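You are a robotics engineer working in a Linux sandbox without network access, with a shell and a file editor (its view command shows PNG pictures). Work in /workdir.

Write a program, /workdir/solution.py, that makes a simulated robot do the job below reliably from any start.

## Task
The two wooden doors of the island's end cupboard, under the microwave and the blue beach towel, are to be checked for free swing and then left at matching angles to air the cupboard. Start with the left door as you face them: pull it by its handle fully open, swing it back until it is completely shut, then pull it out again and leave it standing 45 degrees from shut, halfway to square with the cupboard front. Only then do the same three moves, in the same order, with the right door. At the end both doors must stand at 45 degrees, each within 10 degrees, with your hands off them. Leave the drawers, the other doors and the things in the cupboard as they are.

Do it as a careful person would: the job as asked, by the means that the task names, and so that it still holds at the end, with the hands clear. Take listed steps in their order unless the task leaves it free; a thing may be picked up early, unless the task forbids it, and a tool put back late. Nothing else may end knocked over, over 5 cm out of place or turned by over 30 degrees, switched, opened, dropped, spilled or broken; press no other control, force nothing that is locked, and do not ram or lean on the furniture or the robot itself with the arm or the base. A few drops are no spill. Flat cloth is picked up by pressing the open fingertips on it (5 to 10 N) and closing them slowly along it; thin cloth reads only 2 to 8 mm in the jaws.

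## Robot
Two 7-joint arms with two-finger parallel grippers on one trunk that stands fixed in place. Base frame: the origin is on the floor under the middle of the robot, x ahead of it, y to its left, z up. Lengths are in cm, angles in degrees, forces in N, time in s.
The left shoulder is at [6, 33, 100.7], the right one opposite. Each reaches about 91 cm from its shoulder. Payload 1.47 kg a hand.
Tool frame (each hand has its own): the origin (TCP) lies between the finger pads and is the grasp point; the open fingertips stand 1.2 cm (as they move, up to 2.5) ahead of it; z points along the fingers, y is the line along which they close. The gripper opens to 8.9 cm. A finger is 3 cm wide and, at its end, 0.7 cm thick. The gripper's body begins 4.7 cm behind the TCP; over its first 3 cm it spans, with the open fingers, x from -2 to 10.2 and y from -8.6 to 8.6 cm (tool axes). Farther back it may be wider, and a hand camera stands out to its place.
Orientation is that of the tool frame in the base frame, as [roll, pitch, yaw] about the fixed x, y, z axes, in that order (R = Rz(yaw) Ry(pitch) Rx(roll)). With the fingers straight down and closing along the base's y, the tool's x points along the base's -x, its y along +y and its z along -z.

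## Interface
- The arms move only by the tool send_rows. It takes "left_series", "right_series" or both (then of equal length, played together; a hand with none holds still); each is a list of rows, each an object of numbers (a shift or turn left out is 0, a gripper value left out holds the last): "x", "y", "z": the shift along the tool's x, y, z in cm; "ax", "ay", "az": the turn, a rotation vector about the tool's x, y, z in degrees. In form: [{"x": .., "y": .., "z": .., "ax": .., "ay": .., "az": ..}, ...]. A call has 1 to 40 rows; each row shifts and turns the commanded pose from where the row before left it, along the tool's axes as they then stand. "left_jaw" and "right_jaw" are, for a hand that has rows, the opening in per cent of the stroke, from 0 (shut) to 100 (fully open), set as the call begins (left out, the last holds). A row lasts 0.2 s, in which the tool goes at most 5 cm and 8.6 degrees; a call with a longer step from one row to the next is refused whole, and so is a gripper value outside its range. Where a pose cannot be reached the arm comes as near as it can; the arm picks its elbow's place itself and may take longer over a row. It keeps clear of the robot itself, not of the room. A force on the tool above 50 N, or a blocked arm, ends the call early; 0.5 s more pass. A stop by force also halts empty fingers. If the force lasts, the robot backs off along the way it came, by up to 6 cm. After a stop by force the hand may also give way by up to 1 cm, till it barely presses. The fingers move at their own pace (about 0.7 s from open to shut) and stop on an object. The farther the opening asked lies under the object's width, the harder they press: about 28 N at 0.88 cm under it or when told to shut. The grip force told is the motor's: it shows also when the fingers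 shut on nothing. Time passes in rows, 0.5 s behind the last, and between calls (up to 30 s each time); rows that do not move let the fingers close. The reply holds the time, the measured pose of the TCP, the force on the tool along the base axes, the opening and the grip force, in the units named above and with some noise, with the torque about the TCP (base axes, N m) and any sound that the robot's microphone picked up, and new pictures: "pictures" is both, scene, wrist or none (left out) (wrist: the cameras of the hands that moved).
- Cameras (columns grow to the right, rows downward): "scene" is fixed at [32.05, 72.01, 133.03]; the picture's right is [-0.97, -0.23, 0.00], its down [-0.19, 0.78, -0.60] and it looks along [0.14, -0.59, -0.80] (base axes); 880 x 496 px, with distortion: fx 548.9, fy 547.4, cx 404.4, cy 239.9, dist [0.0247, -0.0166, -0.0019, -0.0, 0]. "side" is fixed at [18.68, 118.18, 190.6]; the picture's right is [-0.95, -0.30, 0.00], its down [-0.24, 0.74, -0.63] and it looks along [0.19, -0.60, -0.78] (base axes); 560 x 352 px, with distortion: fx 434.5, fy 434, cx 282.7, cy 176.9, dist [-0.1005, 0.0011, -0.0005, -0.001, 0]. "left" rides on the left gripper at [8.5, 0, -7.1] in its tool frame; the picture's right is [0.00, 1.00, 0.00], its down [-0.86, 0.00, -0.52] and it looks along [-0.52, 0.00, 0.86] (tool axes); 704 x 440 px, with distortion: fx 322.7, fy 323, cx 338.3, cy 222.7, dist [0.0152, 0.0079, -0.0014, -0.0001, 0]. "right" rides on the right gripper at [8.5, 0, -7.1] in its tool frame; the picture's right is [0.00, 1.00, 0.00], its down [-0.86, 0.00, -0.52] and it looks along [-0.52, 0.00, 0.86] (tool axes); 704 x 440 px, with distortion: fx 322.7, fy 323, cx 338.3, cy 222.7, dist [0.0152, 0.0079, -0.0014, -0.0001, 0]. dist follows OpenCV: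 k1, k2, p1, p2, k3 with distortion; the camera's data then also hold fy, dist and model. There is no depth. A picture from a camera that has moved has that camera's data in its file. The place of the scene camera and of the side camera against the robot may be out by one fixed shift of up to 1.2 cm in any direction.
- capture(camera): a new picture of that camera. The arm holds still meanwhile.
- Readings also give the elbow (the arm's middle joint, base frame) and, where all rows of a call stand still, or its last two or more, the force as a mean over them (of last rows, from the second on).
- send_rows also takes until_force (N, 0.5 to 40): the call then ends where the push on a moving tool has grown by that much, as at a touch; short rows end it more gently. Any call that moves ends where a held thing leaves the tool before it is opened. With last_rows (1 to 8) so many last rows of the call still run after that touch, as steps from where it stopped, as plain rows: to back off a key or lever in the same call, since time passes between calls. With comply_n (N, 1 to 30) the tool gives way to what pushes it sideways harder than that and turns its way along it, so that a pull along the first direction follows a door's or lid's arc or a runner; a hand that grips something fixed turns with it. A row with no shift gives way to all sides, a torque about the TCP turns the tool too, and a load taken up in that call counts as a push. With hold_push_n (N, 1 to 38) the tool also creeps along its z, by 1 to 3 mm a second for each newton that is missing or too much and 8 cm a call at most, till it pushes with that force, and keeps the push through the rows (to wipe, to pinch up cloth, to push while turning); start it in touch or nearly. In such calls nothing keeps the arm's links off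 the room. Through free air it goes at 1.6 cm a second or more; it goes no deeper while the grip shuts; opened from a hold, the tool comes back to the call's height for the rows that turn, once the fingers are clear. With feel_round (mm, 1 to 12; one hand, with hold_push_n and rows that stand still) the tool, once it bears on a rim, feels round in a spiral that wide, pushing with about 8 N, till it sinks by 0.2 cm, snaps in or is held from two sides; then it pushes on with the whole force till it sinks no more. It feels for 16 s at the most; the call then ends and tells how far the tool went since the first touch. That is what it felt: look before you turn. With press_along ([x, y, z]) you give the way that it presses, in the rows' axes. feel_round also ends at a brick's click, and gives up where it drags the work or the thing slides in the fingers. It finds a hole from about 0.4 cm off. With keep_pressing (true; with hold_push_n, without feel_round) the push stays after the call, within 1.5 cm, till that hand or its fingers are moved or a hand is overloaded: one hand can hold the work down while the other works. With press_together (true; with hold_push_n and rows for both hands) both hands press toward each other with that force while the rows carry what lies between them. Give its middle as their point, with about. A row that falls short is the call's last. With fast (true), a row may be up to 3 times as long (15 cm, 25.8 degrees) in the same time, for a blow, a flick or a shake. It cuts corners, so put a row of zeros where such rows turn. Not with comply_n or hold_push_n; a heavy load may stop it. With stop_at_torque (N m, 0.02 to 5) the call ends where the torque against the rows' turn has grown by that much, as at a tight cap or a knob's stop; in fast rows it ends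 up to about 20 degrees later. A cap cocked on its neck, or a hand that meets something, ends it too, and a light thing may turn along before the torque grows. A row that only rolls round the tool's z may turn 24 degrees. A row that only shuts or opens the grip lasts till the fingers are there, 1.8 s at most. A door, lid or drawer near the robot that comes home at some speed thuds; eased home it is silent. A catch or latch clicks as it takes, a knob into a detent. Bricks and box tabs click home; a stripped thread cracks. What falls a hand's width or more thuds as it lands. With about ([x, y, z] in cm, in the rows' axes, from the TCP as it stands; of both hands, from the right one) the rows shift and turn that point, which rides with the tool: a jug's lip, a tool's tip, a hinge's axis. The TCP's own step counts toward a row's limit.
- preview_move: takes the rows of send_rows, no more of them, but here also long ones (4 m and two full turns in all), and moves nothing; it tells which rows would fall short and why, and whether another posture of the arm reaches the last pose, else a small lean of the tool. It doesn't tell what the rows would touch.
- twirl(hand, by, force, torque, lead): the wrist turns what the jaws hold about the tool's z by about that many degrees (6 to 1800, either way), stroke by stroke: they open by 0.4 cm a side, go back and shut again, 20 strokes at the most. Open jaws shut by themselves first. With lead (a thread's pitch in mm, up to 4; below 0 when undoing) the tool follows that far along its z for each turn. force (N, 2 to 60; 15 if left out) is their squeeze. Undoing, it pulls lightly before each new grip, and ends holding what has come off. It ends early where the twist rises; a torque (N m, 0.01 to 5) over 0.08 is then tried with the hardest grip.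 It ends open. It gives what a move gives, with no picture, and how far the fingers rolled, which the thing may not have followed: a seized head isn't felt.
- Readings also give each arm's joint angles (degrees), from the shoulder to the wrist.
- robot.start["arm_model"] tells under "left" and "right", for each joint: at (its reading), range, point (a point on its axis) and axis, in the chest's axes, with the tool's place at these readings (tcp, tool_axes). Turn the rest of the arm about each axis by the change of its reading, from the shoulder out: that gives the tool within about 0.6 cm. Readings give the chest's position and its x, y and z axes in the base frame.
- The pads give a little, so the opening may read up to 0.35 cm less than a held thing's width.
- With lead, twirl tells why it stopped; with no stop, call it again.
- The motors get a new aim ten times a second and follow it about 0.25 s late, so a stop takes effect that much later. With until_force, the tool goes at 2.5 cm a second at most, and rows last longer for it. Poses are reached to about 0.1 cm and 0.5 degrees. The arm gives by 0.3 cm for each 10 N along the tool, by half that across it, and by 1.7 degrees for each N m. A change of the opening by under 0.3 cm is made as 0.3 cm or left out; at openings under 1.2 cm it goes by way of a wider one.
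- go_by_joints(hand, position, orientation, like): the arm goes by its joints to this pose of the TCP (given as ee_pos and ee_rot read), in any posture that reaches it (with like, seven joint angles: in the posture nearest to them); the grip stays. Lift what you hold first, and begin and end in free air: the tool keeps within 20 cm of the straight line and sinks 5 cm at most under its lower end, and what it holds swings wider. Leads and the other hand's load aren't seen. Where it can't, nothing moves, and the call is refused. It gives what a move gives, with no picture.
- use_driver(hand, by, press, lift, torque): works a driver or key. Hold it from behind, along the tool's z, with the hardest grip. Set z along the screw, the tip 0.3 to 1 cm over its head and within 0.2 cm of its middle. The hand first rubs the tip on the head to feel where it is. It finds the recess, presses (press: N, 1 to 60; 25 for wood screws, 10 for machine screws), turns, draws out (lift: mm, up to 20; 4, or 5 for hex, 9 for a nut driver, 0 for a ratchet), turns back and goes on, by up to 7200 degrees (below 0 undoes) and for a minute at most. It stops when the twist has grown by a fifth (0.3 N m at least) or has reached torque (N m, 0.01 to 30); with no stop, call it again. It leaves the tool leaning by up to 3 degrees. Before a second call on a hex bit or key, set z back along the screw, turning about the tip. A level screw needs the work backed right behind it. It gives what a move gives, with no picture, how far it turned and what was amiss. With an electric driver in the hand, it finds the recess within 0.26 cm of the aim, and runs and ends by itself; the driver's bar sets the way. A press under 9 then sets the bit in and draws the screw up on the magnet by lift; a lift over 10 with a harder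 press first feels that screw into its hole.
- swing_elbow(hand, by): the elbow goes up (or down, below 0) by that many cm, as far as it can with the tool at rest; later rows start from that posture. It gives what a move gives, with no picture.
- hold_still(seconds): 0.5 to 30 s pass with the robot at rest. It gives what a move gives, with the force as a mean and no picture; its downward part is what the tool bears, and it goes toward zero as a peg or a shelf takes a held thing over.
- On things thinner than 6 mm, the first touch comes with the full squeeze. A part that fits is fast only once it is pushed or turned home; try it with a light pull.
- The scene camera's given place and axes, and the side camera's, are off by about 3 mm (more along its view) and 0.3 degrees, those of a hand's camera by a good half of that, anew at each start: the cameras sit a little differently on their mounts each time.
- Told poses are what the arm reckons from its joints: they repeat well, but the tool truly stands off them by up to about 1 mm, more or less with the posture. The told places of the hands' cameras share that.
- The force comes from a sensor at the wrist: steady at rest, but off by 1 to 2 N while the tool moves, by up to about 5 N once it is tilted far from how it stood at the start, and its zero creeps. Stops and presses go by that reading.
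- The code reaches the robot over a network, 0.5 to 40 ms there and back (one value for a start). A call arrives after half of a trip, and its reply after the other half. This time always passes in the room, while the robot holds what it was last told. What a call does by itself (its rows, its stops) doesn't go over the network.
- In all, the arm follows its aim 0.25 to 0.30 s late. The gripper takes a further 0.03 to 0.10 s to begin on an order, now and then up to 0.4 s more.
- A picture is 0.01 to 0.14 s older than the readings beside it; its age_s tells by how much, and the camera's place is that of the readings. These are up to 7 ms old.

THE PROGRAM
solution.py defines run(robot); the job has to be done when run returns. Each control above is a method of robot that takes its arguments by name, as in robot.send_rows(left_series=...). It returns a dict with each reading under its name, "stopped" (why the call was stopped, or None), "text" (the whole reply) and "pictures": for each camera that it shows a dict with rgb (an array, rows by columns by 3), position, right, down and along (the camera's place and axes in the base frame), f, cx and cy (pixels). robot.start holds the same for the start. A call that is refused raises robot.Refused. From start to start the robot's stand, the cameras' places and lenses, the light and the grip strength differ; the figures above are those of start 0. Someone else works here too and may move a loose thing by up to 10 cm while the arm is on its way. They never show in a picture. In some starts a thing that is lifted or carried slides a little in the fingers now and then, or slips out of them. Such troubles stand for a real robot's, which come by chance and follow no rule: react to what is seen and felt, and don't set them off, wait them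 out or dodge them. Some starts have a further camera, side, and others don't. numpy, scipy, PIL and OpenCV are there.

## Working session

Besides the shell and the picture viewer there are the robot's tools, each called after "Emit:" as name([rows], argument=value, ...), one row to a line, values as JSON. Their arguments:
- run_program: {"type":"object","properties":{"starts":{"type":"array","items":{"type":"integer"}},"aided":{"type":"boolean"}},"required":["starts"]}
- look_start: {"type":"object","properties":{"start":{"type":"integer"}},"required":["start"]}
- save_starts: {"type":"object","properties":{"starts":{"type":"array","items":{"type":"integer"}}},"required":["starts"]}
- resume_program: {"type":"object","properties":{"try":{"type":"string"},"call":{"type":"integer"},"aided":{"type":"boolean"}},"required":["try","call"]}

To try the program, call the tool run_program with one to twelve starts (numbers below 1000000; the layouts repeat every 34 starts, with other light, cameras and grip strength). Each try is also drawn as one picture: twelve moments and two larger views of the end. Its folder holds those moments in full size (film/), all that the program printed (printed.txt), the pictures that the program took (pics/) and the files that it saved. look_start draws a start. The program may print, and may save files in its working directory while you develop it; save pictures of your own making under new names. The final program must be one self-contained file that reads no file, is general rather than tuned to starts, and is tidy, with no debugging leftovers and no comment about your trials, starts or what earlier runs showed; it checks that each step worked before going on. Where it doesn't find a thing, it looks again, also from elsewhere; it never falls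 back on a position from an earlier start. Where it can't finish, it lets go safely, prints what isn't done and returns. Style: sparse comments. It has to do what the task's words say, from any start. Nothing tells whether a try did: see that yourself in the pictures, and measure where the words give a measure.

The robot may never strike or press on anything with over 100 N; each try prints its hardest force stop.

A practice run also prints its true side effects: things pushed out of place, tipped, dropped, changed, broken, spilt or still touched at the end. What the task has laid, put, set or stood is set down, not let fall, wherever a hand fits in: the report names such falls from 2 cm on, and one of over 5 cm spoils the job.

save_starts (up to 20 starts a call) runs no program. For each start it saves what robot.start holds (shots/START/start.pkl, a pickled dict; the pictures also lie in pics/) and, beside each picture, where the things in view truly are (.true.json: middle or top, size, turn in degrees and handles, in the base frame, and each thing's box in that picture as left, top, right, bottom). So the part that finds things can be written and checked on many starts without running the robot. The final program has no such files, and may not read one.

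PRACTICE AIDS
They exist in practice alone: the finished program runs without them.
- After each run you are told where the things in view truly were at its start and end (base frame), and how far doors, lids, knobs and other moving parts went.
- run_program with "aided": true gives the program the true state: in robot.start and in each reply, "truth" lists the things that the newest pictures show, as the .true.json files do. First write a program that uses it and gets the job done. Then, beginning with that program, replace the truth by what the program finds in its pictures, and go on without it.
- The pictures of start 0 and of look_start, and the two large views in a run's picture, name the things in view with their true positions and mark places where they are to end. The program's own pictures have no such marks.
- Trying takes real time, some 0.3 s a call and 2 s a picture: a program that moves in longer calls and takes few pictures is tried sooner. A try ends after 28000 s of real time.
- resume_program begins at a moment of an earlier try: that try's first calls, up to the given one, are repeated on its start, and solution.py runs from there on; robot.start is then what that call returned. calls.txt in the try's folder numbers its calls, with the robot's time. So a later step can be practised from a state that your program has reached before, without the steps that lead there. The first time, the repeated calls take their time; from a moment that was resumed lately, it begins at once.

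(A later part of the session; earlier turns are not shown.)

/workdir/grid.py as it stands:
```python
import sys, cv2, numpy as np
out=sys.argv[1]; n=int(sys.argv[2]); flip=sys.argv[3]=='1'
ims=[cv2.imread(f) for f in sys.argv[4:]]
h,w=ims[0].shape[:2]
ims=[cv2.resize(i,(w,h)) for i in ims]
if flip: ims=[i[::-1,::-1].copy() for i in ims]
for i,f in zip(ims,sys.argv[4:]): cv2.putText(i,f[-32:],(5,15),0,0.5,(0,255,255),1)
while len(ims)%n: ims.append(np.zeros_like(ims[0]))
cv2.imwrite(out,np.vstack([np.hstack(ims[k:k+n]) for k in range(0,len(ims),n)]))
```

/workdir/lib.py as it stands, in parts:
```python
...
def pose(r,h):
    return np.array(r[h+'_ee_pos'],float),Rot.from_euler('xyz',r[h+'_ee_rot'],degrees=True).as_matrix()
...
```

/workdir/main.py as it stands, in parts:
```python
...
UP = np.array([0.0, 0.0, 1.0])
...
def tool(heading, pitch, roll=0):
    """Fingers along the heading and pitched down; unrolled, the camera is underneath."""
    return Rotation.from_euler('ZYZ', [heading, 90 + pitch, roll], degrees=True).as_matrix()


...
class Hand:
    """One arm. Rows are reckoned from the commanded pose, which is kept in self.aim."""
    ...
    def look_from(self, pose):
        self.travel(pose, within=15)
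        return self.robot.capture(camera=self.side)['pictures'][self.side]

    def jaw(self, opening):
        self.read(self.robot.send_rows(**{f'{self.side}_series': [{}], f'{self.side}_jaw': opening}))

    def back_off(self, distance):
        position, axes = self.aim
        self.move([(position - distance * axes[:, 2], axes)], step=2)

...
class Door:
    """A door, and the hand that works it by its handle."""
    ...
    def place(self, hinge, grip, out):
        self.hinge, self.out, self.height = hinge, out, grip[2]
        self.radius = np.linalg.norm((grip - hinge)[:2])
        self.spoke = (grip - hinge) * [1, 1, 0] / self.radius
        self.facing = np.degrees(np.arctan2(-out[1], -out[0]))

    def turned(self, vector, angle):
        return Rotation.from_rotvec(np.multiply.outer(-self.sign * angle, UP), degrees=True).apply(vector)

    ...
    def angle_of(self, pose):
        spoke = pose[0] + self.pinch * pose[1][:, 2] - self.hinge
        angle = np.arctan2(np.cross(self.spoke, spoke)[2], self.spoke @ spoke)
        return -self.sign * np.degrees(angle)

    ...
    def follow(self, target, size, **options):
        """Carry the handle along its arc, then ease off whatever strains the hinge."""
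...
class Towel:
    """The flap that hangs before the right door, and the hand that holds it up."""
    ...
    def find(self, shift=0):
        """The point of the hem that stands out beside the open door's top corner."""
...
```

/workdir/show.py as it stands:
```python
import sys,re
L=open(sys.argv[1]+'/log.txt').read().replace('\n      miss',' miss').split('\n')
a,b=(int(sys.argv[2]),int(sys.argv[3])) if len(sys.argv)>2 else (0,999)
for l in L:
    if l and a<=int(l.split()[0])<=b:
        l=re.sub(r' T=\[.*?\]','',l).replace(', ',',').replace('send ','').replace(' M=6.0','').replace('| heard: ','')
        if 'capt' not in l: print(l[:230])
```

```bash
cd /workdir; python show.py runs/016_start100 53 130 | cut -c1-190; grep -h "^9[0-9] \|^8[4-9] " runs/016_start100/log.txt | cut -c1-330 | tail -12
```

```text
53 r n=1 [45] t=88 p=[45.9,-42.0,68.0] F=[0.8,0.5,-0.6] gap=4.03/4.03 q=[-48,35,14,141,113,46,1]
54 r n=15  t=91 p=[73.2,-3.6,61.8] F=[0.3,0.5,-0.4] gap=4.03/4.03 q=[2,78,26,73,165,28,-20] miss [-0.16,0.01,-0.19] turn [-0.2,0.2,0.1]
55 r n=19 [4] t=95 p=[76.2,-1.9,60.1] F=[-1.0,0.8,-0.2] gap=4.01/4.03 q=[8,88,26,53,162,20,-16] STOP row 18c miss [-0.69,-0.29,0.02] turn [-0.2,0.2,0.1]
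56 r n=1 [0] t=96 p=[76.2,-1.9,60.1] F=[-0.8,2.3,-0.3] gap=1.61/4.03 q=[8,88,26,53,162,20,-16]
57 r n=6  t=98 p=[73.7,-2.2,60.1] F=[1.8,3.0,-6.3] gap=1.61/4.03 q=[4,83,27,65,160,26,-17] miss [-0.04,-0.0,-0.23] turn [-0.1,0.1,-0.3]
58 r n=4  t=99 p=[66.0,-4.4,60.1] F=[0.4,0.8,-6.0] gap=1.56/4.03 q=[-5,74,28,90,151,36,-17] miss [0.07,-0.15,-0.13] turn [-0.1,-0.1,-0.3]
59 r n=4  t=101 p=[58.9,-8.0,60.2] F=[2.2,-1.5,-7.4] gap=1.51/4.03 q=[-14,69,28,107,139,42,-17] miss [0.19,-0.18,0.0] turn [-0.0,-0.2,-0.4]
60 r n=4  t=102 p=[52.8,-13.0,60.2] F=[5.0,-3.1,-0.4] gap=1.44/4.03 q=[-21,64,25,118,124,46,-14] miss [0.28,-0.12,0.11] turn [0.1,-0.3,-0.2]
61 l n=1 [100] t=103 p=[48.9,26.1,85.0] F=[-0.3,0.6,0.2] gap=8.88/1.44 q=[-40,20,18,150,104,76,-81]
62 l n=6  t=105 p=[48.1,9.0,91.9] F=[0.0,0.2,0.9] gap=8.88/1.44 q=[-22,1,36,154,132,63,-71] miss [-0.07,-0.08,-0.09] turn [0.1,0.1,0.2]
64 l n=4  t=106 p=[48.1,9.1,80.9] F=[-0.3,0.9,0.3] gap=8.88/1.44 q=[-23,37,27,145,124,76,-98] miss [-0.06,0.06,-0.07] turn [0.0,-0.0,-0.1]
66 l n=1 [100] t=107 p=[48.1,9.1,81.0] F=[-0.2,0.8,0.5] gap=8.88/1.44 q=[-23,37,27,145,124,76,-98]
67 l n=2  t=108 p=[49.0,4.9,82.2] F=[-0.2,0.9,-0.1] gap=8.88/1.44 q=[-18,36,32,145,140,76,-112] miss [-0.02,0.02,-0.04] turn [-0.2,0.1,-0.1]
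68 l n=6  t=110 p=[54.2,-1.5,82.2] F=[-0.4,0.9,0.3] gap=8.88/1.44 q=[-10,42,33,131,146,68,-112] miss [-0.04,-0.04,-0.02] turn [0.1,0.2,-0.1]
69 l n=1 [0] t=112 p=[54.3,-1.5,82.2] F=[-0.1,1.0,0.5] gap=0.31/1.44 q=[-10,42,33,131,146,68,-112]
70 l n=5  t=113 p=[51.6,-0.1,91.6] F=[0.3,1.2,-0.2] gap=0.31/1.44 q=[-19,20,45,142,152,63,-92] miss [-0.06,0.0,-0.08] turn [0.5,0.0,0.1]
71 l n=1 [0] t=114 p=[51.7,-0.2,91.6] F=[0.3,1.0,-0.1] gap=0.31/1.44 q=[-19,21,45,142,152,63,-92]
72 r n=4  t=115 p=[47.9,-19.1,60.2] F=[4.7,-2.3,0.4] gap=1.37/0.31 q=[-27,61,19,125,107,50,-10] miss [0.33,-0.03,0.15] turn [0.3,-0.3,-0.2]
73 r n=5  t=117 p=[44.2,-26.2,60.3] F=[5.7,-1.6,0.4] gap=1.27/0.31 q=[-33,58,12,126,87,55,-4] miss [0.29,0.03,0.16] turn [0.0,-0.2,-0.5]
74 r n=5  t=118 p=[42.1,-33.8,60.3] F=[8.0,-0.5,0.9] gap=1.2/0.31 q=[-35,58,3,120,69,63,3] miss [0.29,0.14,0.17] turn [-0.2,-0.1,0.1]
75 r n=5  t=120 p=[41.7,-41.7,60.3] F=[7.5,2.1,0.4] gap=1.25/0.31 q=[-38,63,-3,106,55,74,8] miss [0.19,0.28,0.14] turn [0.5,-0.1,0.8]
76 r n=40 [8] t=127 p=[43.0,-49.9,60.3] F=[0.6,1.3,0.5] gap=1.32/0.31 q=[-41,72,-6,83,43,88,14] STOP row 32c miss [-1.03,3.7,0.12] turn [0.6,0.4,-3.5]
77 r n=35 [11.40274064375977] t=128 p=[43.1,-50.0,60.3] F=[2.5,1.9,2.9] gap=1.32/0.31 q=[-41,72,-6,83,43,87,14] STOP row 5 c miss [-2.66,7.35,0.1] turn [0.4,0.1,-10.1]
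78 r n=5  t=130 p=[41.7,-41.4,60.2] F=[3.0,1.6,6.4] gap=1.27/0.31 q=[-38,61,-2,108,56,71,8] miss [0.01,-0.09,0.03] turn [-1.0,0.3,0.5]
79 r n=5  t=131 p=[42.4,-32.6,60.2] F=[-1.6,0.6,7.5] gap=1.2/0.31 q=[-36,58,6,122,72,60,2] miss [-0.17,-0.03,-0.08] turn [-0.5,0.1,-0.1]
80 r n=5  t=133 p=[45.0,-24.3,60.2] F=[-2.9,1.2,5.9] gap=1.27/0.31 q=[-32,59,15,126,92,51,-5] miss [-0.3,-0.05,-0.21] turn [-0.8,0.3,-0.1]
81 r n=5  t=134 p=[49.6,-16.6,60.2] F=[-3.9,2.9,1.8] gap=1.39/0.31 q=[-26,62,23,123,114,46,-12] miss [-0.29,0.18,-0.29] turn [-0.6,0.4,-0.2]
82 r n=5  t=136 p=[55.7,-10.2,60.1] F=[-3.5,4.2,0.0] gap=1.49/0.31 q=[-18,67,28,113,132,42,-16] miss [-0.31,0.23,-0.34] turn [-0.1,0.5,-0.2]
83 r n=5  t=138 p=[62.6,-5.7,60.1] F=[-13.1,-0.3,4.8] gap=1.51/0.31 q=[-9,72,29,98,146,37,-17] miss [-0.86,0.06,-0.35] turn [-0.4,0.9,0.5]
84 r n=5  t=139 p=[70.6,-2.6,60.1] F=[-18.4,2.6,2.3] gap=1.56/0.31 q=[1,79,27,76,159,29,-18] miss [-1.18,0.33,-0.47] turn [-0.2,0.9,-0.0]
85 r n=37 [12] t=147 p=[76.7,-1.6,60.1] F=[-4.6,0.1,2.1] gap=1.61/0.31 q=[10,89,24,50,167,19,-16] STOP row 35c click miss [-1.66,0.49,-0.51] turn [-0.1,0.7,1.2]
86 r n=7  t=149 p=[74.7,-2.7,61.0] F=[15.4,4.0,-3.7] gap=1.63/0.31 q=[4,83,26,65,160,26,-15] miss [0.92,-0.23,0.4] turn [0.4,-0.6,-1.1]
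87 r n=5  t=150 p=[69.6,-3.2,60.5] F=[0.8,0.6,-0.5] gap=0.0/0.31 q=[0,77,27,81,155,32,-16] STOP row 3  the held thing left the tool; the comma miss [4.0,1.39,-0.03] turn [0.2,-0.0,-4.1]
88 r n=1 [45] t=151 p=[69.6,-3.2,60.5] F=[0.7,0.7,-0.5] gap=4.01/0.31 q=[0,77,27,81,155,32,-16]
89 r n=6  t=153 p=[62.1,-8.5,64.8] F=[0.7,0.7,-0.4] gap=4.01/0.31 q=[-11,61,28,110,156,43,-19] miss [-0.08,0.03,0.02] turn [-0.0,0.1,0.0]
90 r n=1  t=154 p=[61.3,-9.4,65.4] F=[1.1,0.4,-0.2] gap=4.01/0.31 q=[-12,59,28,113,156,44,-19] miss [0.01,-0.04,0.05] turn [0.2,-0.0,-0.2]
92 r n=2  t=155 p=[62.2,-13.2,65.4] F=[1.0,1.1,-0.2] gap=4.01/0.31 q=[-16,58,26,113,149,43,-15] miss [-0.04,0.03,-0.0] turn [0.2,0.0,-0.0]
94 r n=2  t=156 p=[63.3,-17.1,65.4] F=[0.6,1.0,-0.3] gap=4.01/0.31 q=[-20,58,26,112,143,42,-11] miss [0.05,0.04,0.01] turn [0.2,0.0,-0.1]
96 r n=1 [45] t=157 p=[63.3,-17.1,65.3] F=[0.6,0.7,-0.4] gap=4.01/0.31 q=[-20,58,26,112,143,42,-11]
97 r n=7  t=159 p=[73.2,-3.6,62.1] F=[0.9,0.9,-0.6] gap=4.01/0.31 q=[3,77,25,74,165,29,-18] miss [0.09,-0.0,-0.07] turn [0.0,-0.0,0.0]
98 r n=18 [4] t=163 p=[75.8,-1.9,60.6] F=[-0.2,0.8,-0.6] gap=4.01/0.31 q=[8,86,24,57,163,22,-15] STOP row 16c miss [-0.86,-0.36,0.28] turn [-0.0,-0.0,0.0]
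99 r n=1 [0] t=164 p=[75.9,-1.9,60.8] F=[-4.5,0.2,4.2] gap=1.61/0.31 q=[8,86,24,57,163,22,-15]
100 r n=6  t=166 p=[74.6,-2.6,61.2] F=[15.3,3.5,-4.1] gap=1.63/0.31 q=[5,82,25,66,161,26,-15] miss [1.07,-0.38,0.48] turn [0.2,-0.7,-0.8]
101 r n=5  t=167 p=[67.2,-3.2,60.2] F=[0.5,0.6,-0.2] gap=0.0/0.31 q=[-1,75,26,86,154,34,-15] STOP row 4  the held thing left the tool; the comma miss [1.92,1.21,-0.41] turn [-0.1,1.1,-1.9]
102 r n=1 [45] t=168 p=[67.2,-3.2,60.2] F=[0.6,1.1,-0.2] gap=4.01/0.31 q=[-1,75,26,86,154,33,-15]
103 r n=6  t=170 p=[60.2,-8.9,64.6] F=[0.6,0.7,-0.5] gap=4.01/0.31 q=[-12,60,27,113,154,43,-18] miss [-0.02,-0.05,0.03] turn [-0.0,0.1,-0.0]
104 r n=1  t=171 p=[59.5,-9.9,65.3] F=[0.5,0.9,-0.3] gap=4.01/0.31 q=[-13,58,27,116,153,45,-18] miss [0.03,0.02,0.02] turn [-0.1,-0.1,0.1]
106 r n=2  t=172 p=[60.6,-13.7,65.4] F=[0.6,0.7,-0.6] gap=4.01/0.31 q=[-16,57,26,116,146,44,-14] miss [-0.04,-0.0,0.03] turn [-0.0,-0.0,0.2]
108 r n=2  t=173 p=[61.9,-17.5,65.3] F=[0.9,1.1,-0.4] gap=4.01/0.31 q=[-21,57,25,114,140,43,-10] miss [-0.01,-0.02,-0.01] turn [-0.0,-0.0,0.2]
110 r n=1 [45] t=174 p=[61.8,-17.5,65.3] F=[0.7,0.8,-0.3] gap=4.01/0.31 q=[-20,57,25,114,140,43,-10]
111 r n=7  t=176 p=[71.4,-3.9,62.2] F=[0.7,0.7,-0.5] gap=4.01/0.31 q=[1,75,25,80,163,31,-17] miss [0.05,0.04,0.07] turn [0.0,0.1,-0.1]
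112 r n=18 [4] t=179 p=[74.1,-2.2,60.6] F=[-0.7,1.0,-0.3] gap=4.01/0.31 q=[6,82,24,65,161,25,-15] STOP row 17c miss [-0.72,-0.42,0.39] turn [0.0,0.1,-0.1]
113 r n=1 [0] t=180 p=[74.1,-2.2,60.7] F=[-0.3,3.2,0.2] gap=1.61/0.31 q=[6,82,24,65,162,26,-15]
114 r n=5  t=182 p=[65.7,-4.3,60.6] F=[0.6,0.6,0.0] gap=0.0/0.31 q=[-3,72,26,92,151,37,-15] STOP row 5  the held thing left the tool; the comma miss [0.6,0.31,0.02] turn [0.2,0.0,-0.7]
115 r n=1 [45] t=183 p=[65.7,-4.3,60.6] F=[0.4,1.0,-0.1] gap=4.01/0.31 q=[-3,72,26,92,151,37,-14]
116 r n=6  t=185 p=[58.7,-10.1,64.9] F=[0.4,0.9,-0.3] gap=4.01/0.31 q=[-13,58,27,117,150,46,-17] miss [-0.05,0.01,0.05] turn [-0.1,0.2,0.0]
117 r n=1  t=186 p=[58.0,-10.8,65.4] F=[0.5,0.7,-0.4] gap=4.01/0.31 q=[-14,56,27,119,150,46,-17] miss [0.02,-0.01,0.03] turn [0.1,0.1,-0.0]
119 r n=2  t=186 p=[59.4,-14.6,65.3] F=[0.3,0.7,-0.2] gap=4.01/0.31 q=[-18,56,25,118,143,45,-12] miss [-0.03,-0.04,0.02] turn [0.2,0.1,-0.0]
121 r n=2  t=187 p=[60.8,-18.2,65.4] F=[0.2,1.0,-0.3] gap=4.01/0.31 q=[-21,56,24,116,137,44,-9] miss [0.01,0.07,0.07] turn [-0.1,-0.1,0.2]
123 l n=11  t=191 p=[66.6,3.1,78.5] F=[-0.1,0.2,0.3] gap=0.31/4.01 q=[-8,48,31,104,135,32,-86] miss [0.74,-0.01,0.32] turn [0.4,-0.5,0.7]
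124 l n=1 [60] t=192 p=[66.6,3.2,78.4] F=[-0.2,0.4,0.3] gap=5.35/4.01 q=[-8,48,31,104,135,32,-86]
125 l n=12  t=195 p=[50.3,18.1,86.4] F=[0.1,0.4,0.0] gap=5.35/4.01 q=[-36,13,32,152,122,64,-79] miss [0.34,-0.12,0.22] turn [0.3,-0.1,0.6]
88 send r n=1 [45] t=151 p=[69.6,-3.2,60.5] F=[0.7,0.7,-0.5] T=[-0.0,0.0,-0.0] gap=4.01/0.31 q=[0,77,27,81,155,32,-16]
89 send r n=6  t=153 p=[62.1,-8.5,64.8] F=[0.7,0.7,-0.4] T=[-0.0,0.0,-0.0] gap=4.01/0.31 q=[-11,61,28,110,156,43,-19]
90 send r n=1  t=154 p=[61.3,-9.4,65.4] F=[1.1,0.4,-0.2] T=[-0.0,0.1,0.0] gap=4.01/0.31 q=[-12,59,28,113,156,44,-19]
91 capt r
92 send r n=2  t=155 p=[62.2,-13.2,65.4] F=[1.0,1.1,-0.2] T=[-0.1,0.1,-0.0] gap=4.01/0.31 q=[-16,58,26,113,149,43,-15]
93 capt r
94 send r n=2  t=156 p=[63.3,-17.1,65.4] F=[0.6,1.0,-0.3] T=[-0.0,0.0,-0.0] gap=4.01/0.31 q=[-20,58,26,112,143,42,-11]
95 capt r
96 send r n=1 [45] t=157 p=[63.3,-17.1,65.3] F=[0.6,0.7,-0.4] T=[-0.0,0.0,-0.0] gap=4.01/0.31 q=[-20,58,26,112,143,42,-11]
97 send r n=7  t=159 p=[73.2,-3.6,62.1] F=[0.9,0.9,-0.6] T=[-0.0,-0.0,-0.1] gap=4.01/0.31 q=[3,77,25,74,165,29,-18]
98 send r n=18 [4] t=163 p=[75.8,-1.9,60.6] F=[-0.2,0.8,-0.6] T=[-0.0,0.0,-0.0] gap=4.01/0.31 q=[8,86,24,57,163,22,-15] STOP row 16c
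99 send r n=1 [0] t=164 p=[75.9,-1.9,60.8] F=[-4.5,0.2,4.2] T=[-0.0,0.0,-0.1] gap=1.61/0.31 q=[8,86,24,57,163,22,-15]
```

```bash
cd /workdir && ls runs/016_start100/film runs/016_start100/pics | tr '\n' ' '; R=runs/016_start100; python grid.py /tmp/g.png 3 0 $R/film/0[6-9]*.png $R/film/1*.png; for d in runs/016_*; do echo $d $(python show.py $d 60 100 | awk '$2=="r"' | grep -B3 -A2 click | sed 's/.*F=\(\[[^]]*\]\).*/\1/' | tr '\n' ' '); done
```

```text
runs/016_start100/film: 00_0s.png 01_20s.png 02_31s.png 03_50s.png 04_62s.png 05_81s.png 06_95s.png 07_113s.png 08_127s.png 09_155s.png 10_173s.png 11_195s.png  runs/016_start100/pics: 000_left.json 000_left.png 000_right.json 000_right.png 000_scene.json 000_scene.png 000_side.json 000_side.png 010_left.json 010_left.png 012_left.json 012_left.png 014_left.json 014_left.png 017_right.json 017_right.png 019_right.json 019_right.png 059_left.json 059_left.png 062_left.json 062_left.png 064_left.json 064_left.png 079_left.json 079_left.png 082_left.json 082_left.png 113_right.json 113_right.png 116_right.json 116_right.png 118_right.json 118_right.png 129_right.json 129_right.png 131_right.json 131_right.png 134_right.json 134_right.png 144_right.json 144_right.png 146_right.json 146_right.png 148_right.json 148_right.png runs/016_start100 [-3.5,4.2,0.0] [-13.1,-0.3,4.8] [-18.4,2.6,2.3] [-4.6,0.1,2.1] [15.4,4.0,-3.7] [0.8,0.6,-0.5]
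runs/016_start101 [-5.2,5.3,-0.8] [-5.8,6.3,0.4] [-3.9,9.9,-1.9] [-0.4,0.8,1.1] [0.1,6.1,0.4] [-1.9,4.3,0.4]
runs/016_start102
runs/016_start103 [-4.7,3.1,-0.9] [-5.2,2.4,0.1] [-12.2,-0.9,3.5] [-2.6,-1.1,0.9] [9.2,6.0,-8.8] [-0.1,-0.8,-0.6]
runs/016_start104 [-2.5,2.0,-2.5] [-9.0,-2.0,1.3] [-12.6,-1.1,2.3] [-3.2,-2.2,0.2] [12.6,6.5,-11.6] [6.1,2.9,-7.1]
runs/016_start106 [-2.1,2.8,-0.2] [-8.2,0.4,2.2] [-15.3,-0.4,4.9] [-1.0,0.6,-2.1] [15.0,6.2,-6.2] [10.4,4.8,-0.1]
runs/016_start107 [-4.8,3.7,-1.7] [-13.8,-0.9,4.6] [-23.4,-0.1,7.3] [-1.9,-0.6,1.8] [17.2,5.1,-6.5] [11.7,1.8,1.8]
runs/016_start110 [-6.1,5.9,0.5] [-6.8,7.5,0.8] [-4.1,10.3,-1.6] [6.8,3.5,0.0] [0.5,4.8,0.0] [-0.9,1.7,-0.2]
runs/016_start115 [-4.4,4.9,0.4] [-7.8,0.2,4.3] [-19.4,-1.9,7.5] [-5.0,-0.6,2.6] [17.3,6.4,-4.7] [11.4,-0.1,8.6]
runs/016_start116 [-8.9,5.8,-2.3] [-6.6,6.9,-1.5] [-8.4,7.0,-0.8] [3.0,0.7,-0.7] [-1.7,2.9,0.2] [-3.3,0.8,2.0]
runs/016_start122 [-6.6,8.1,0.8] [-6.4,9.8,-0.7] [-7.8,12.7,0.1] [-1.8,1.9,1.7] [2.5,11.5,-4.6] [-2.1,6.6,-1.0]
runs/016_start129 [-3.5,3.1,-1.0] [-2.6,4.3,-1.6] [-3.0,4.6,-1.0] [-0.6,-0.3,0.1] [1.0,3.5,0.1] [-0.8,2.3,0.3]
```

View /tmp/g.png

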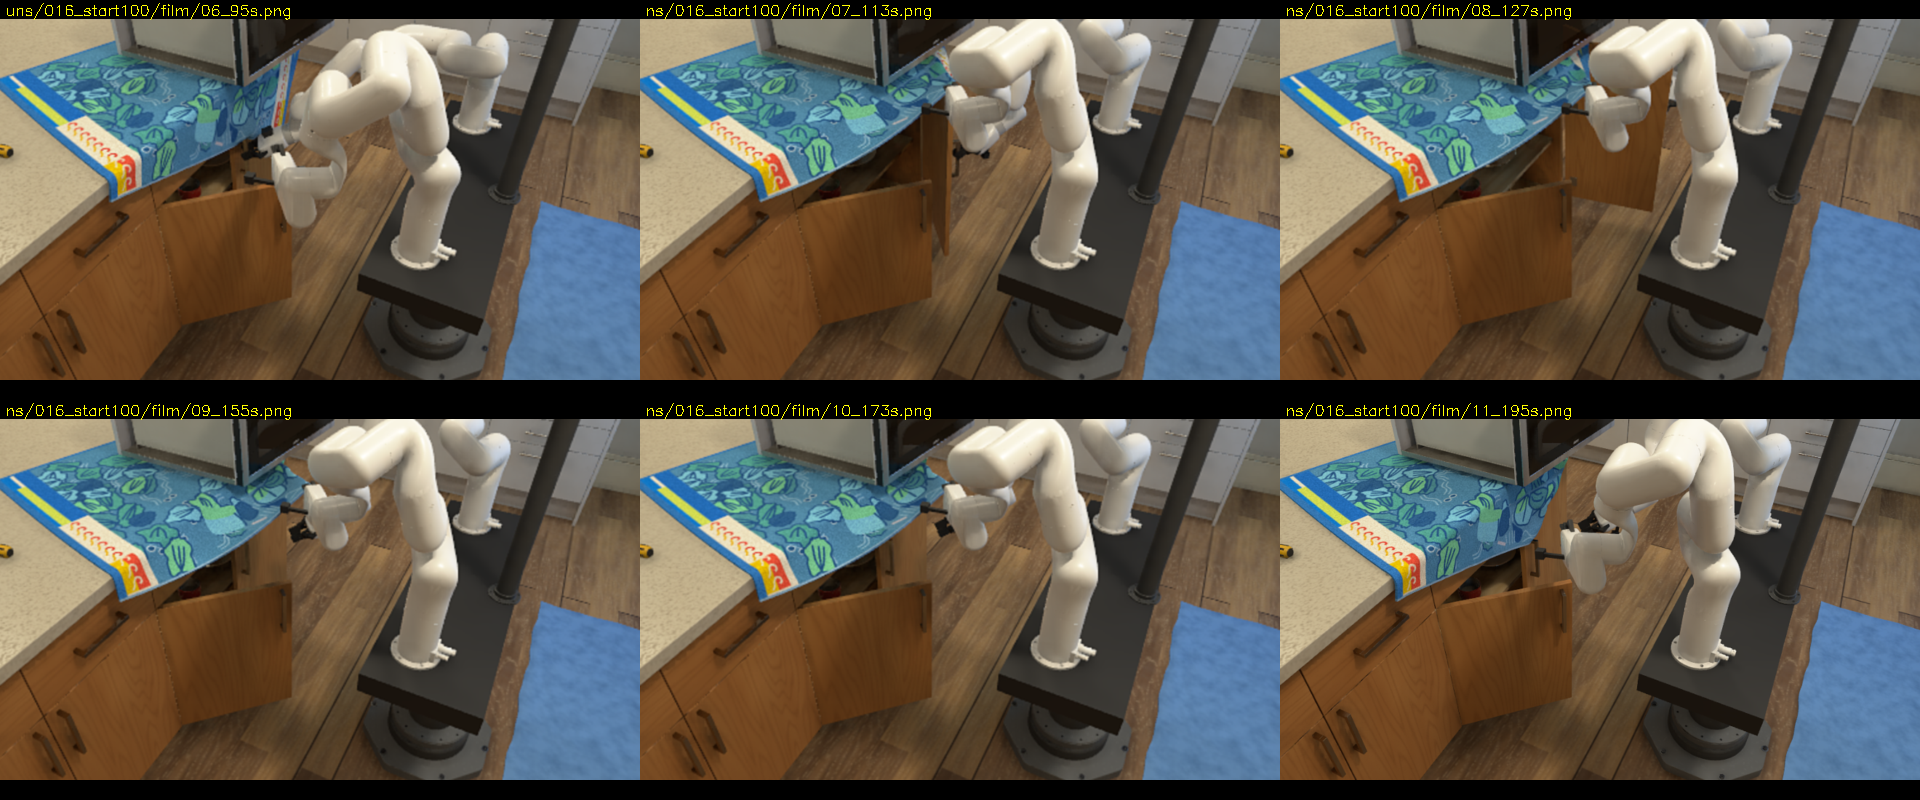

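```bash
cd /workdir && R=runs/016_start100; python grid.py /tmp/g.png 2 1 $R/pics/113_right.png $R/pics/118_right.png $R/pics/148_right.png $R/pics/019_right.png; python show.py runs/016_start102 70 95 | cut -c1-140 | awk '$2=="r"' | tail -9; for d in runs/013* runs/014* runs/015*; do echo $d $(python show.py $d 58 100 | awk '$2=="r"' | grep -B3 -A2 click | sed 's/.*F=\(\[[^]]*\]\).*/\1/' | tr '\n' ' '); done
```

```text
81 r n=5  t=136 p=[49.6,-11.5,60.3] F=[-10.2,1.8,5.6] gap=1.36/0.32 q=[-23,65,27,122,124,45,-18] miss [0.04,0.12,-0.27] turn [-0.3,-0.1,-1.3
82 r n=5  t=137 p=[55.7,-5.2,60.3] F=[-9.3,3.2,1.2] gap=1.45/0.32 q=[-13,69,30,110,141,42,-22] miss [0.05,0.11,-0.29] turn [-0.2,-0.1,-1.1]
83 r n=5  t=139 p=[62.6,-0.6,60.3] F=[-18.0,-1.6,6.7] gap=1.47/0.32 q=[-4,74,31,93,155,36,-24] miss [-0.51,-0.15,-0.26] turn [-0.7,0.3,-0.4]
84 r n=5  t=140 p=[70.7,2.4,60.2] F=[-26.1,-1.2,8.1] gap=1.56/0.32 q=[6,83,29,69,168,28,-25] miss [-0.87,-0.03,-0.33] turn [-0.1,0.7,-1.2]
85 r n=34 [12] t=147 p=[76.7,3.4,60.2] F=[-21.6,-10.5,13.8] gap=1.56/0.32 q=[18,100,25,28,178,10,-25] STOP row 30c | right hand out of reach
86 r n=9  t=149 p=[73.9,2.3,61.2] F=[15.1,3.4,-4.7] gap=1.63/0.32 q=[8,86,30,59,168,23,-25] miss [0.37,-0.43,0.4] turn [0.6,-0.4,-0.9]
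87 r n=5  t=151 p=[65.8,0.2,61.2] F=[13.3,0.2,0.2] gap=1.61/0.32 q=[-4,77,33,87,157,34,-24] miss [0.84,-0.36,0.53] turn [0.6,-0.5,-1.2]
88 r n=5  t=152 p=[57.1,-4.5,61.2] F=[1.4,-9.2,13.0] gap=1.52/0.32 q=[-14,70,32,108,143,41,-22] miss [0.29,-0.55,0.57] turn [0.4,-0.5,-0.9]
89 r n=5  t=154 p=[50.4,-10.7,61.2] F=[3.2,-9.1,15.9] gap=1.45/0.32 q=[-24,65,29,121,125,44,-19] miss [0.3,-0.39,0.45] turn [0.6,-0.3,-1.2]
runs/013_start22
runs/013_start3
runs/013_start5
runs/014_start22 [-2.5,1.9,0.3] [-12.2,-1.6,5.0] [-20.6,0.2,7.4] [-4.4,-2.4,3.1] [16.9,12.4,-5.7] [10.3,9.5,-2.3]
runs/014_start3 [-3.3,4.1,-0.2] [-2.9,6.4,-0.7] [-2.7,8.5,-0.5] [6.7,2.6,-0.5] [0.6,5.3,-0.6] [-1.3,4.1,-0.6]
runs/014_start5 [-1.6,2.5,1.0] [-2.0,3.2,-0.5] [-0.8,3.7,-0.6] [-1.0,0.5,1.1] [2.1,3.3,-0.4] [-0.2,3.8,1.3]
runs/015_start34
runs/015_start35 [-5.3,2.8,0.3] [-15.0,-2.2,6.1] [-21.4,-0.4,7.5] [-4.3,-1.6,1.2] [14.1,12.3,-12.3] [7.9,9.4,-0.5]
runs/015_start36 [-4.0,3.8,-0.1] [-3.8,6.3,-0.1] [-2.7,8.8,-0.1] [1.9,0.9,0.1] [0.3,6.1,0.0] [-0.9,3.2,0.7]
runs/015_start39 [-3.2,2.5,-0.1] [-2.8,3.0,-0.1] [-3.2,3.6,-0.1] [-0.9,-0.4,-0.2] [1.0,2.6,-0.1] [-1.1,2.4,-2.2]
```

View /tmp/g.png

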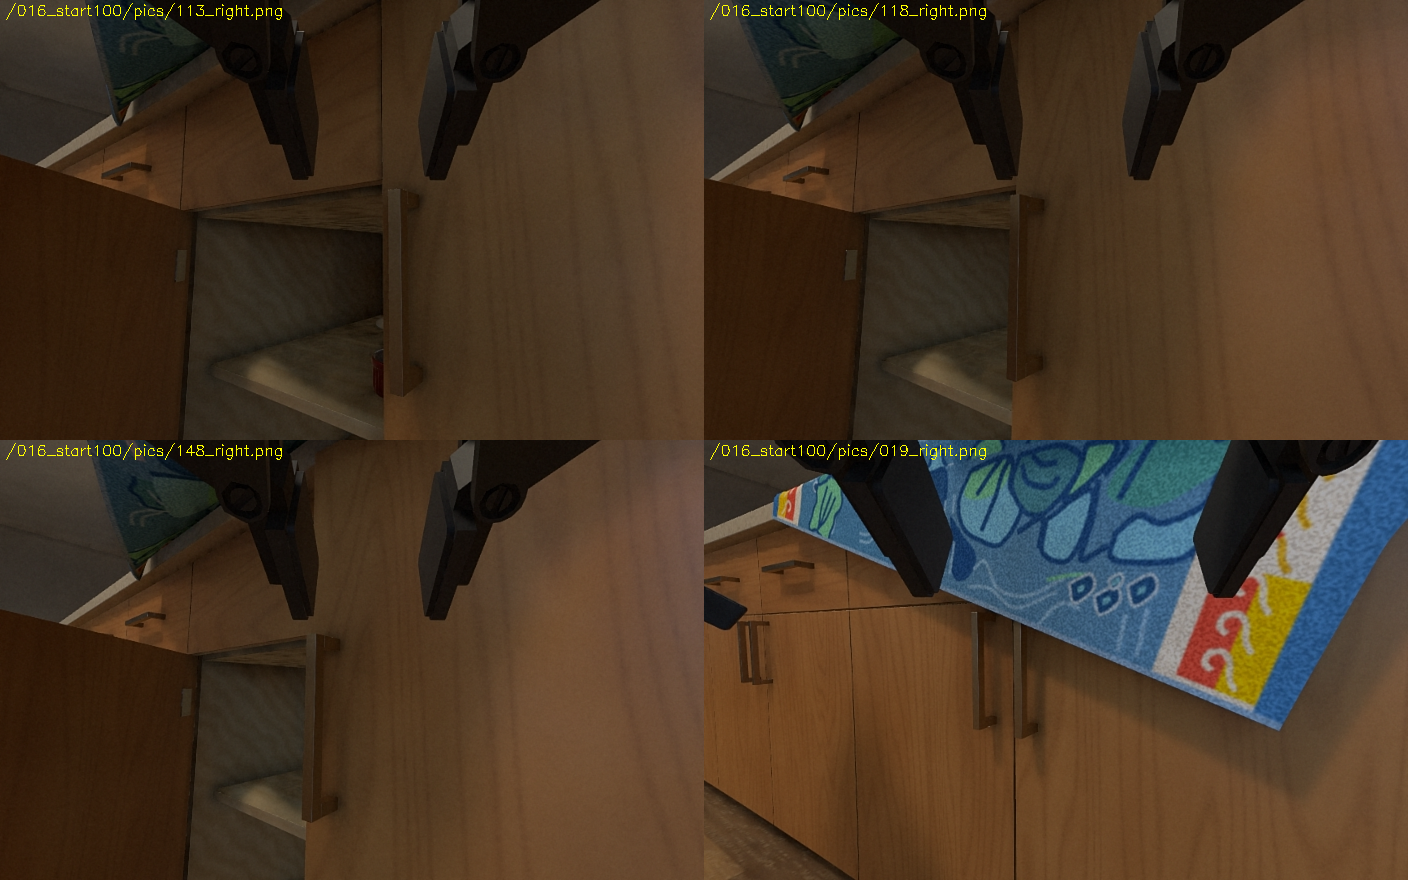

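```bash
cd /workdir && cat > exp1.py <<'EOF'

def run(robot):
    L, R = Hand(robot, 'left'), Hand(robot, 'right')
    R.jaw(45); R.back_off(12)
    robot.capture(camera='left')
    for p, h, pi in (((52, -22, 70), 10, 0), ((58, -36, 72), 10, 0), ((56, -50, 76), 35, 0)):
        R.look_from((np.array(p, float), tool(h, pi)))
        print(R.pose[0])
EOF
cat main.py exp1.py > solution.py
```

```text
(no output)
```

Emit:
resume_program(try="016_start100", call=84)

```text
start 100: the program ran to its end; ended at 147 s after 9 calls; force stops 0; side effects: towel was pushed out of place; towel is still touched; picture: runs/017_start100/film.png
truly, at the start (base frame, cm): end cupboard left door middle [80.9, 23.3, 38.9], turned to 0.0 degrees (shut 0.0, open 100.0); end cupboard right door middle [80.9, -18.9, 48.7], turned to 0.0 degrees (shut 0.0, open 100.0); microwave door middle [67.0, -18.0, 107.5], turned to 6.0 degrees (shut 0.0, open 100.0)
truly, at the end (base frame, cm): end cupboard left door middle [65.7, 29.0, 38.9], turned to 45.7 degrees (shut 0.0, open 100.0); end cupboard right door middle [77.5, -19.0, 48.7], turned to 9.5 degrees (shut 0.0, open 100.0); door release button middle [68.8, -50.2, 97.5], slid to -0.0 (shut 0.0, open 0.6); microwave door middle [67.0, -18.0, 107.5], turned to 6.0 degrees (shut 0.0, open 100.0); stop key middle [68.8, -47.9, 101.8], slid to -0.0 (shut 0.0, open 0.1); start key middle [68.8, -52.4, 101.7], slid to -0.0 (shut 0.0, open 0.1); number zero key middle [68.8, -50.2, 103.3], slid to -0.0 (shut 0.0, open 0.1); ten seconds key middle [68.8, -47.9, 103.3], slid to -0.0 (shut 0.0, open 0.1); one minute key middle [68.8, -52.4, 103.3], slid to -0.0 (shut 0.0, open 0.1); number eight key middle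 [68.8, -50.2, 104.4], slid to -0.0 (shut 0.0, open 0.1); number seven key middle [68.8, -48.0, 104.4], slid to -0.0 (shut 0.0, open 0.1); number five key middle [68.8, -50.2, 105.6], slid to -0.0 (shut 0.0, open 0.1); number four key middle [68.8, -48.0, 105.6], slid to -0.0 (shut 0.0, open 0.1); number one key middle [68.8, -48.0, 106.7], slid to -0.0 (shut 0.0, open 0.1); slow defrost key middle [68.8, -48.0, 108.2], slid to -0.0 (shut 0.0, open 0.1); beach towel middle [92.2, 5.5, 90.5], its own corners [[75.0, 60.7, 85.4], [78.6, -6.6, 85.3], [109.5, -44.6, 83.6], [141.0, 39.9, 91.8]], 85% lying open
truly, parts that move: end cupboard left door turns from 0 (shut) to 100 (open) degrees: 0 at the start, 0 to 100 on the way, 45.7 at the end; end cupboard right door turns from 0 (shut) to 100 (open) degrees: 0 at the start, 0 to 100 on the way, 9.5 at the end; microwave door turns from 0 (shut) to 100 (open) degrees: 6 at the start, 6 to 6 on the way, 6 at the end; end left drawer slides from 0 (shut) to 420 (open) mm: 0 at the start, 0 to 0 on the way, 0 at the end; door release button slides from 0 (shut) to 6 (open) mm: -0 at the start, -0 to -0 on the way, -0 at the end; start key slides from 0 (shut) to 1 (open) mm: -0 at the start, -0 to -0 on the way, -0 at the end; stop key slides from 0 (shut) to 1 (open) mm: -0 at the start, -0 to -0 on the way, -0 at the end; number zero key slides from 0 (shut) to 1 (open) mm: -0 at the start, -0 to -0 on the way, -0 at the end
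[ 52.01 -21.96  70.03]
[ 57.98 -35.97  72.03]
[ 55.92 -49.9   75.99]
```

```bash
cd /workdir && R=runs/017_start100; ls $R/pics | tr '\n' ' '; python - <<'EOF'
import glob,cv2,numpy as np
fs=sorted(f for f in glob.glob('/workdir/runs/017_start100/pics/*.png') if '/000_' not in f)[-4:]
ims=[]
for f in fs:
    im=cv2.imread(f); im=(255*(im/255.)**0.6).astype(np.uint8)
    ims.append(im[::-1,::-1] if 'right' in f else im)
cv2.imwrite('/tmp/g.png',np.vstack([np.hstack(ims[:2]),np.hstack(ims[2:])]))
EOF
```

```text
110_left.json 110_left.png 112_right.json 112_right.png 114_right.json 114_right.png 116_right.json 116_right.png 
```

View /tmp/g.png

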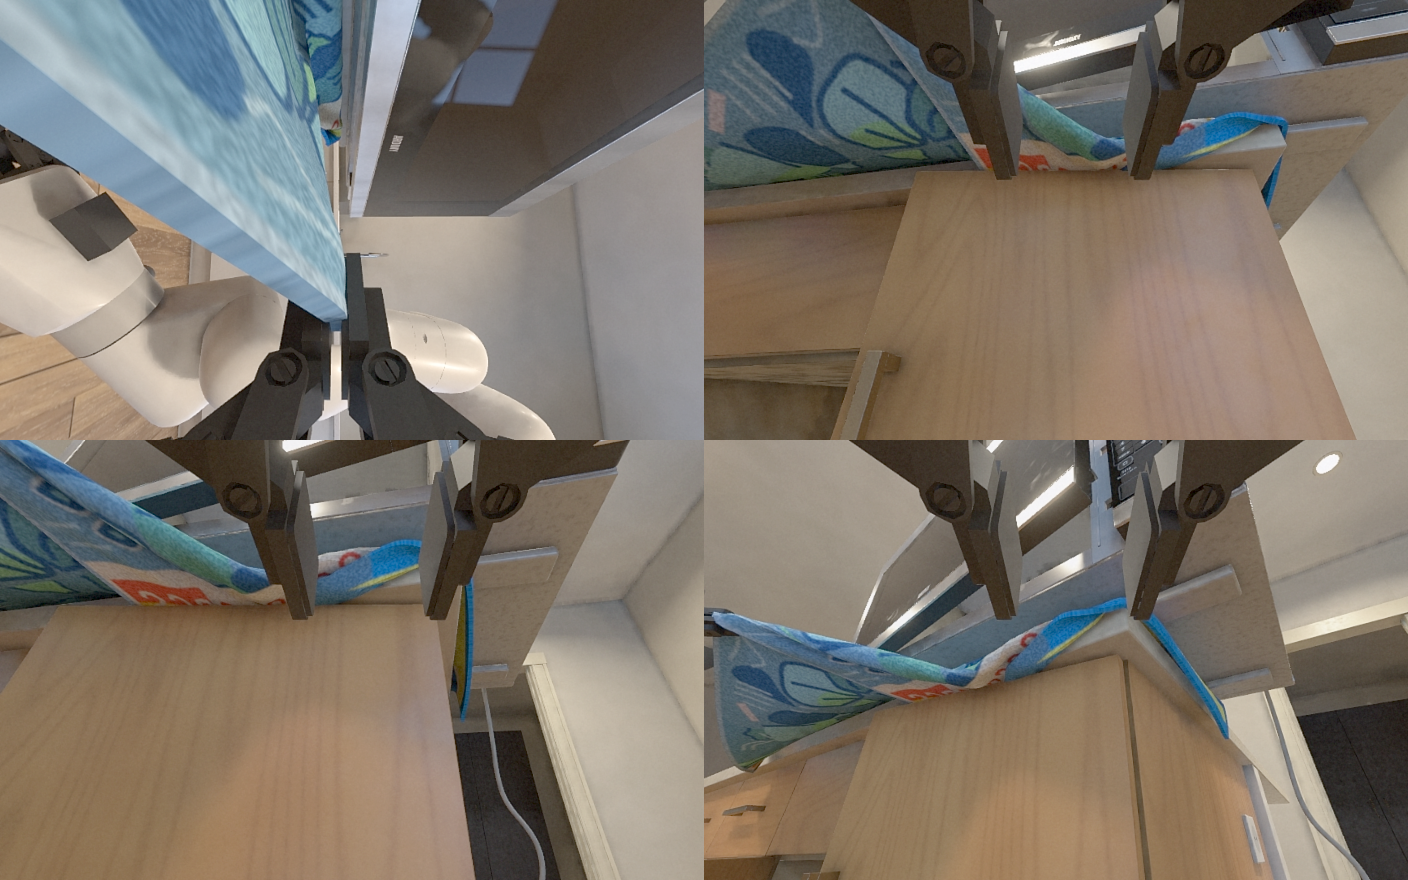

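```bash
cd /workdir && cat > exp1.py <<'EOF'

def run(robot):
    L, R = Hand(robot, 'left'), Hand(robot, 'right')
    d = Door(R); d.place(np.array([80.1, -39.6, 0]), np.array([77.0, -1.45, 60.2]), np.array([-1., 0, 0]))
    d.held = True; d.angle = d.angle_of(R.pose); print(d.angle)
    t = Towel(L, d); L.jaw(100)
    for a in (43, 46, 49, 52):
        d.follow(a, 2)
        out = d.turned(d.out, d.angle); along = np.cross(out, UP)
        edge = d.hinge + 41.9 * along
        h = t.find()
        print(round(d.angle, 1), h, None if h is None else ((h - edge) @ along).round(1))
EOF
cat main.py exp1.py > solution.py
```

```text
(no output)
```

Emit:
resume_program(try="016_start100", call=60)

```text
start 100: the program ran to its end; ended at 118 s after 21 calls; force stops 0; side effects: end right door is still touched; picture: runs/018_start100/film.png
truly, at the start (base frame, cm): end cupboard left door middle [80.9, 23.3, 38.9], turned to 0.0 degrees (shut 0.0, open 100.0); end cupboard right door middle [80.9, -18.9, 48.7], turned to 0.0 degrees (shut 0.0, open 100.0); microwave door middle [67.0, -18.0, 107.5], turned to 6.0 degrees (shut 0.0, open 100.0)
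truly, at the end (base frame, cm): end cupboard left door middle [65.7, 29.0, 38.9], turned to 45.7 degrees (shut 0.0, open 100.0); end cupboard right door middle [64.3, -26.1, 48.7], turned to 51.7 degrees (shut 0.0, open 100.0); microwave door middle [67.0, -18.0, 107.5], turned to 6.0 degrees (shut 0.0, open 100.0)
truly, parts that move: end cupboard left door turns from 0 (shut) to 100 (open) degrees: 0 at the start, 0 to 100 on the way, 45.7 at the end; end cupboard right door turns from 0 (shut) to 100 (open) degrees: 0 at the start, 0 to 51.7 on the way, 51.7 at the end; microwave door turns from 0 (shut) to 100 (open) degrees: 6 at the start, 6 to 6 on the way, 6 at the end; end left drawer slides from 0 (shut) to 420 (open) mm: 0 at the start, 0 to 0 on the way, 0 at the end
39.8455567330119
43.2 [52.59118329 -3.04630599 84.6       ] 3.6
46.0 [51.13102305 -4.6755391  84.9       ] 3.2
48.9 None None
51.7 None None
```

```bash
cd /workdir && R=runs/018_start100; F=($(ls $R/pics/*_left.png)); python grid.py /tmp/g.png 4 0 ${F[0]} ${F[2]} ${F[4]} ${F[6]} ${F[1]} ${F[3]} ${F[5]} ${F[7]}; python -c "
import cv2; im=cv2.imread('/tmp/g.png'); cv2.imwrite('/tmp/g.png',cv2.resize(im,None,fx=.7,fy=.7,interpolation=cv2.INTER_AREA))"
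```

```text
(no output)
```

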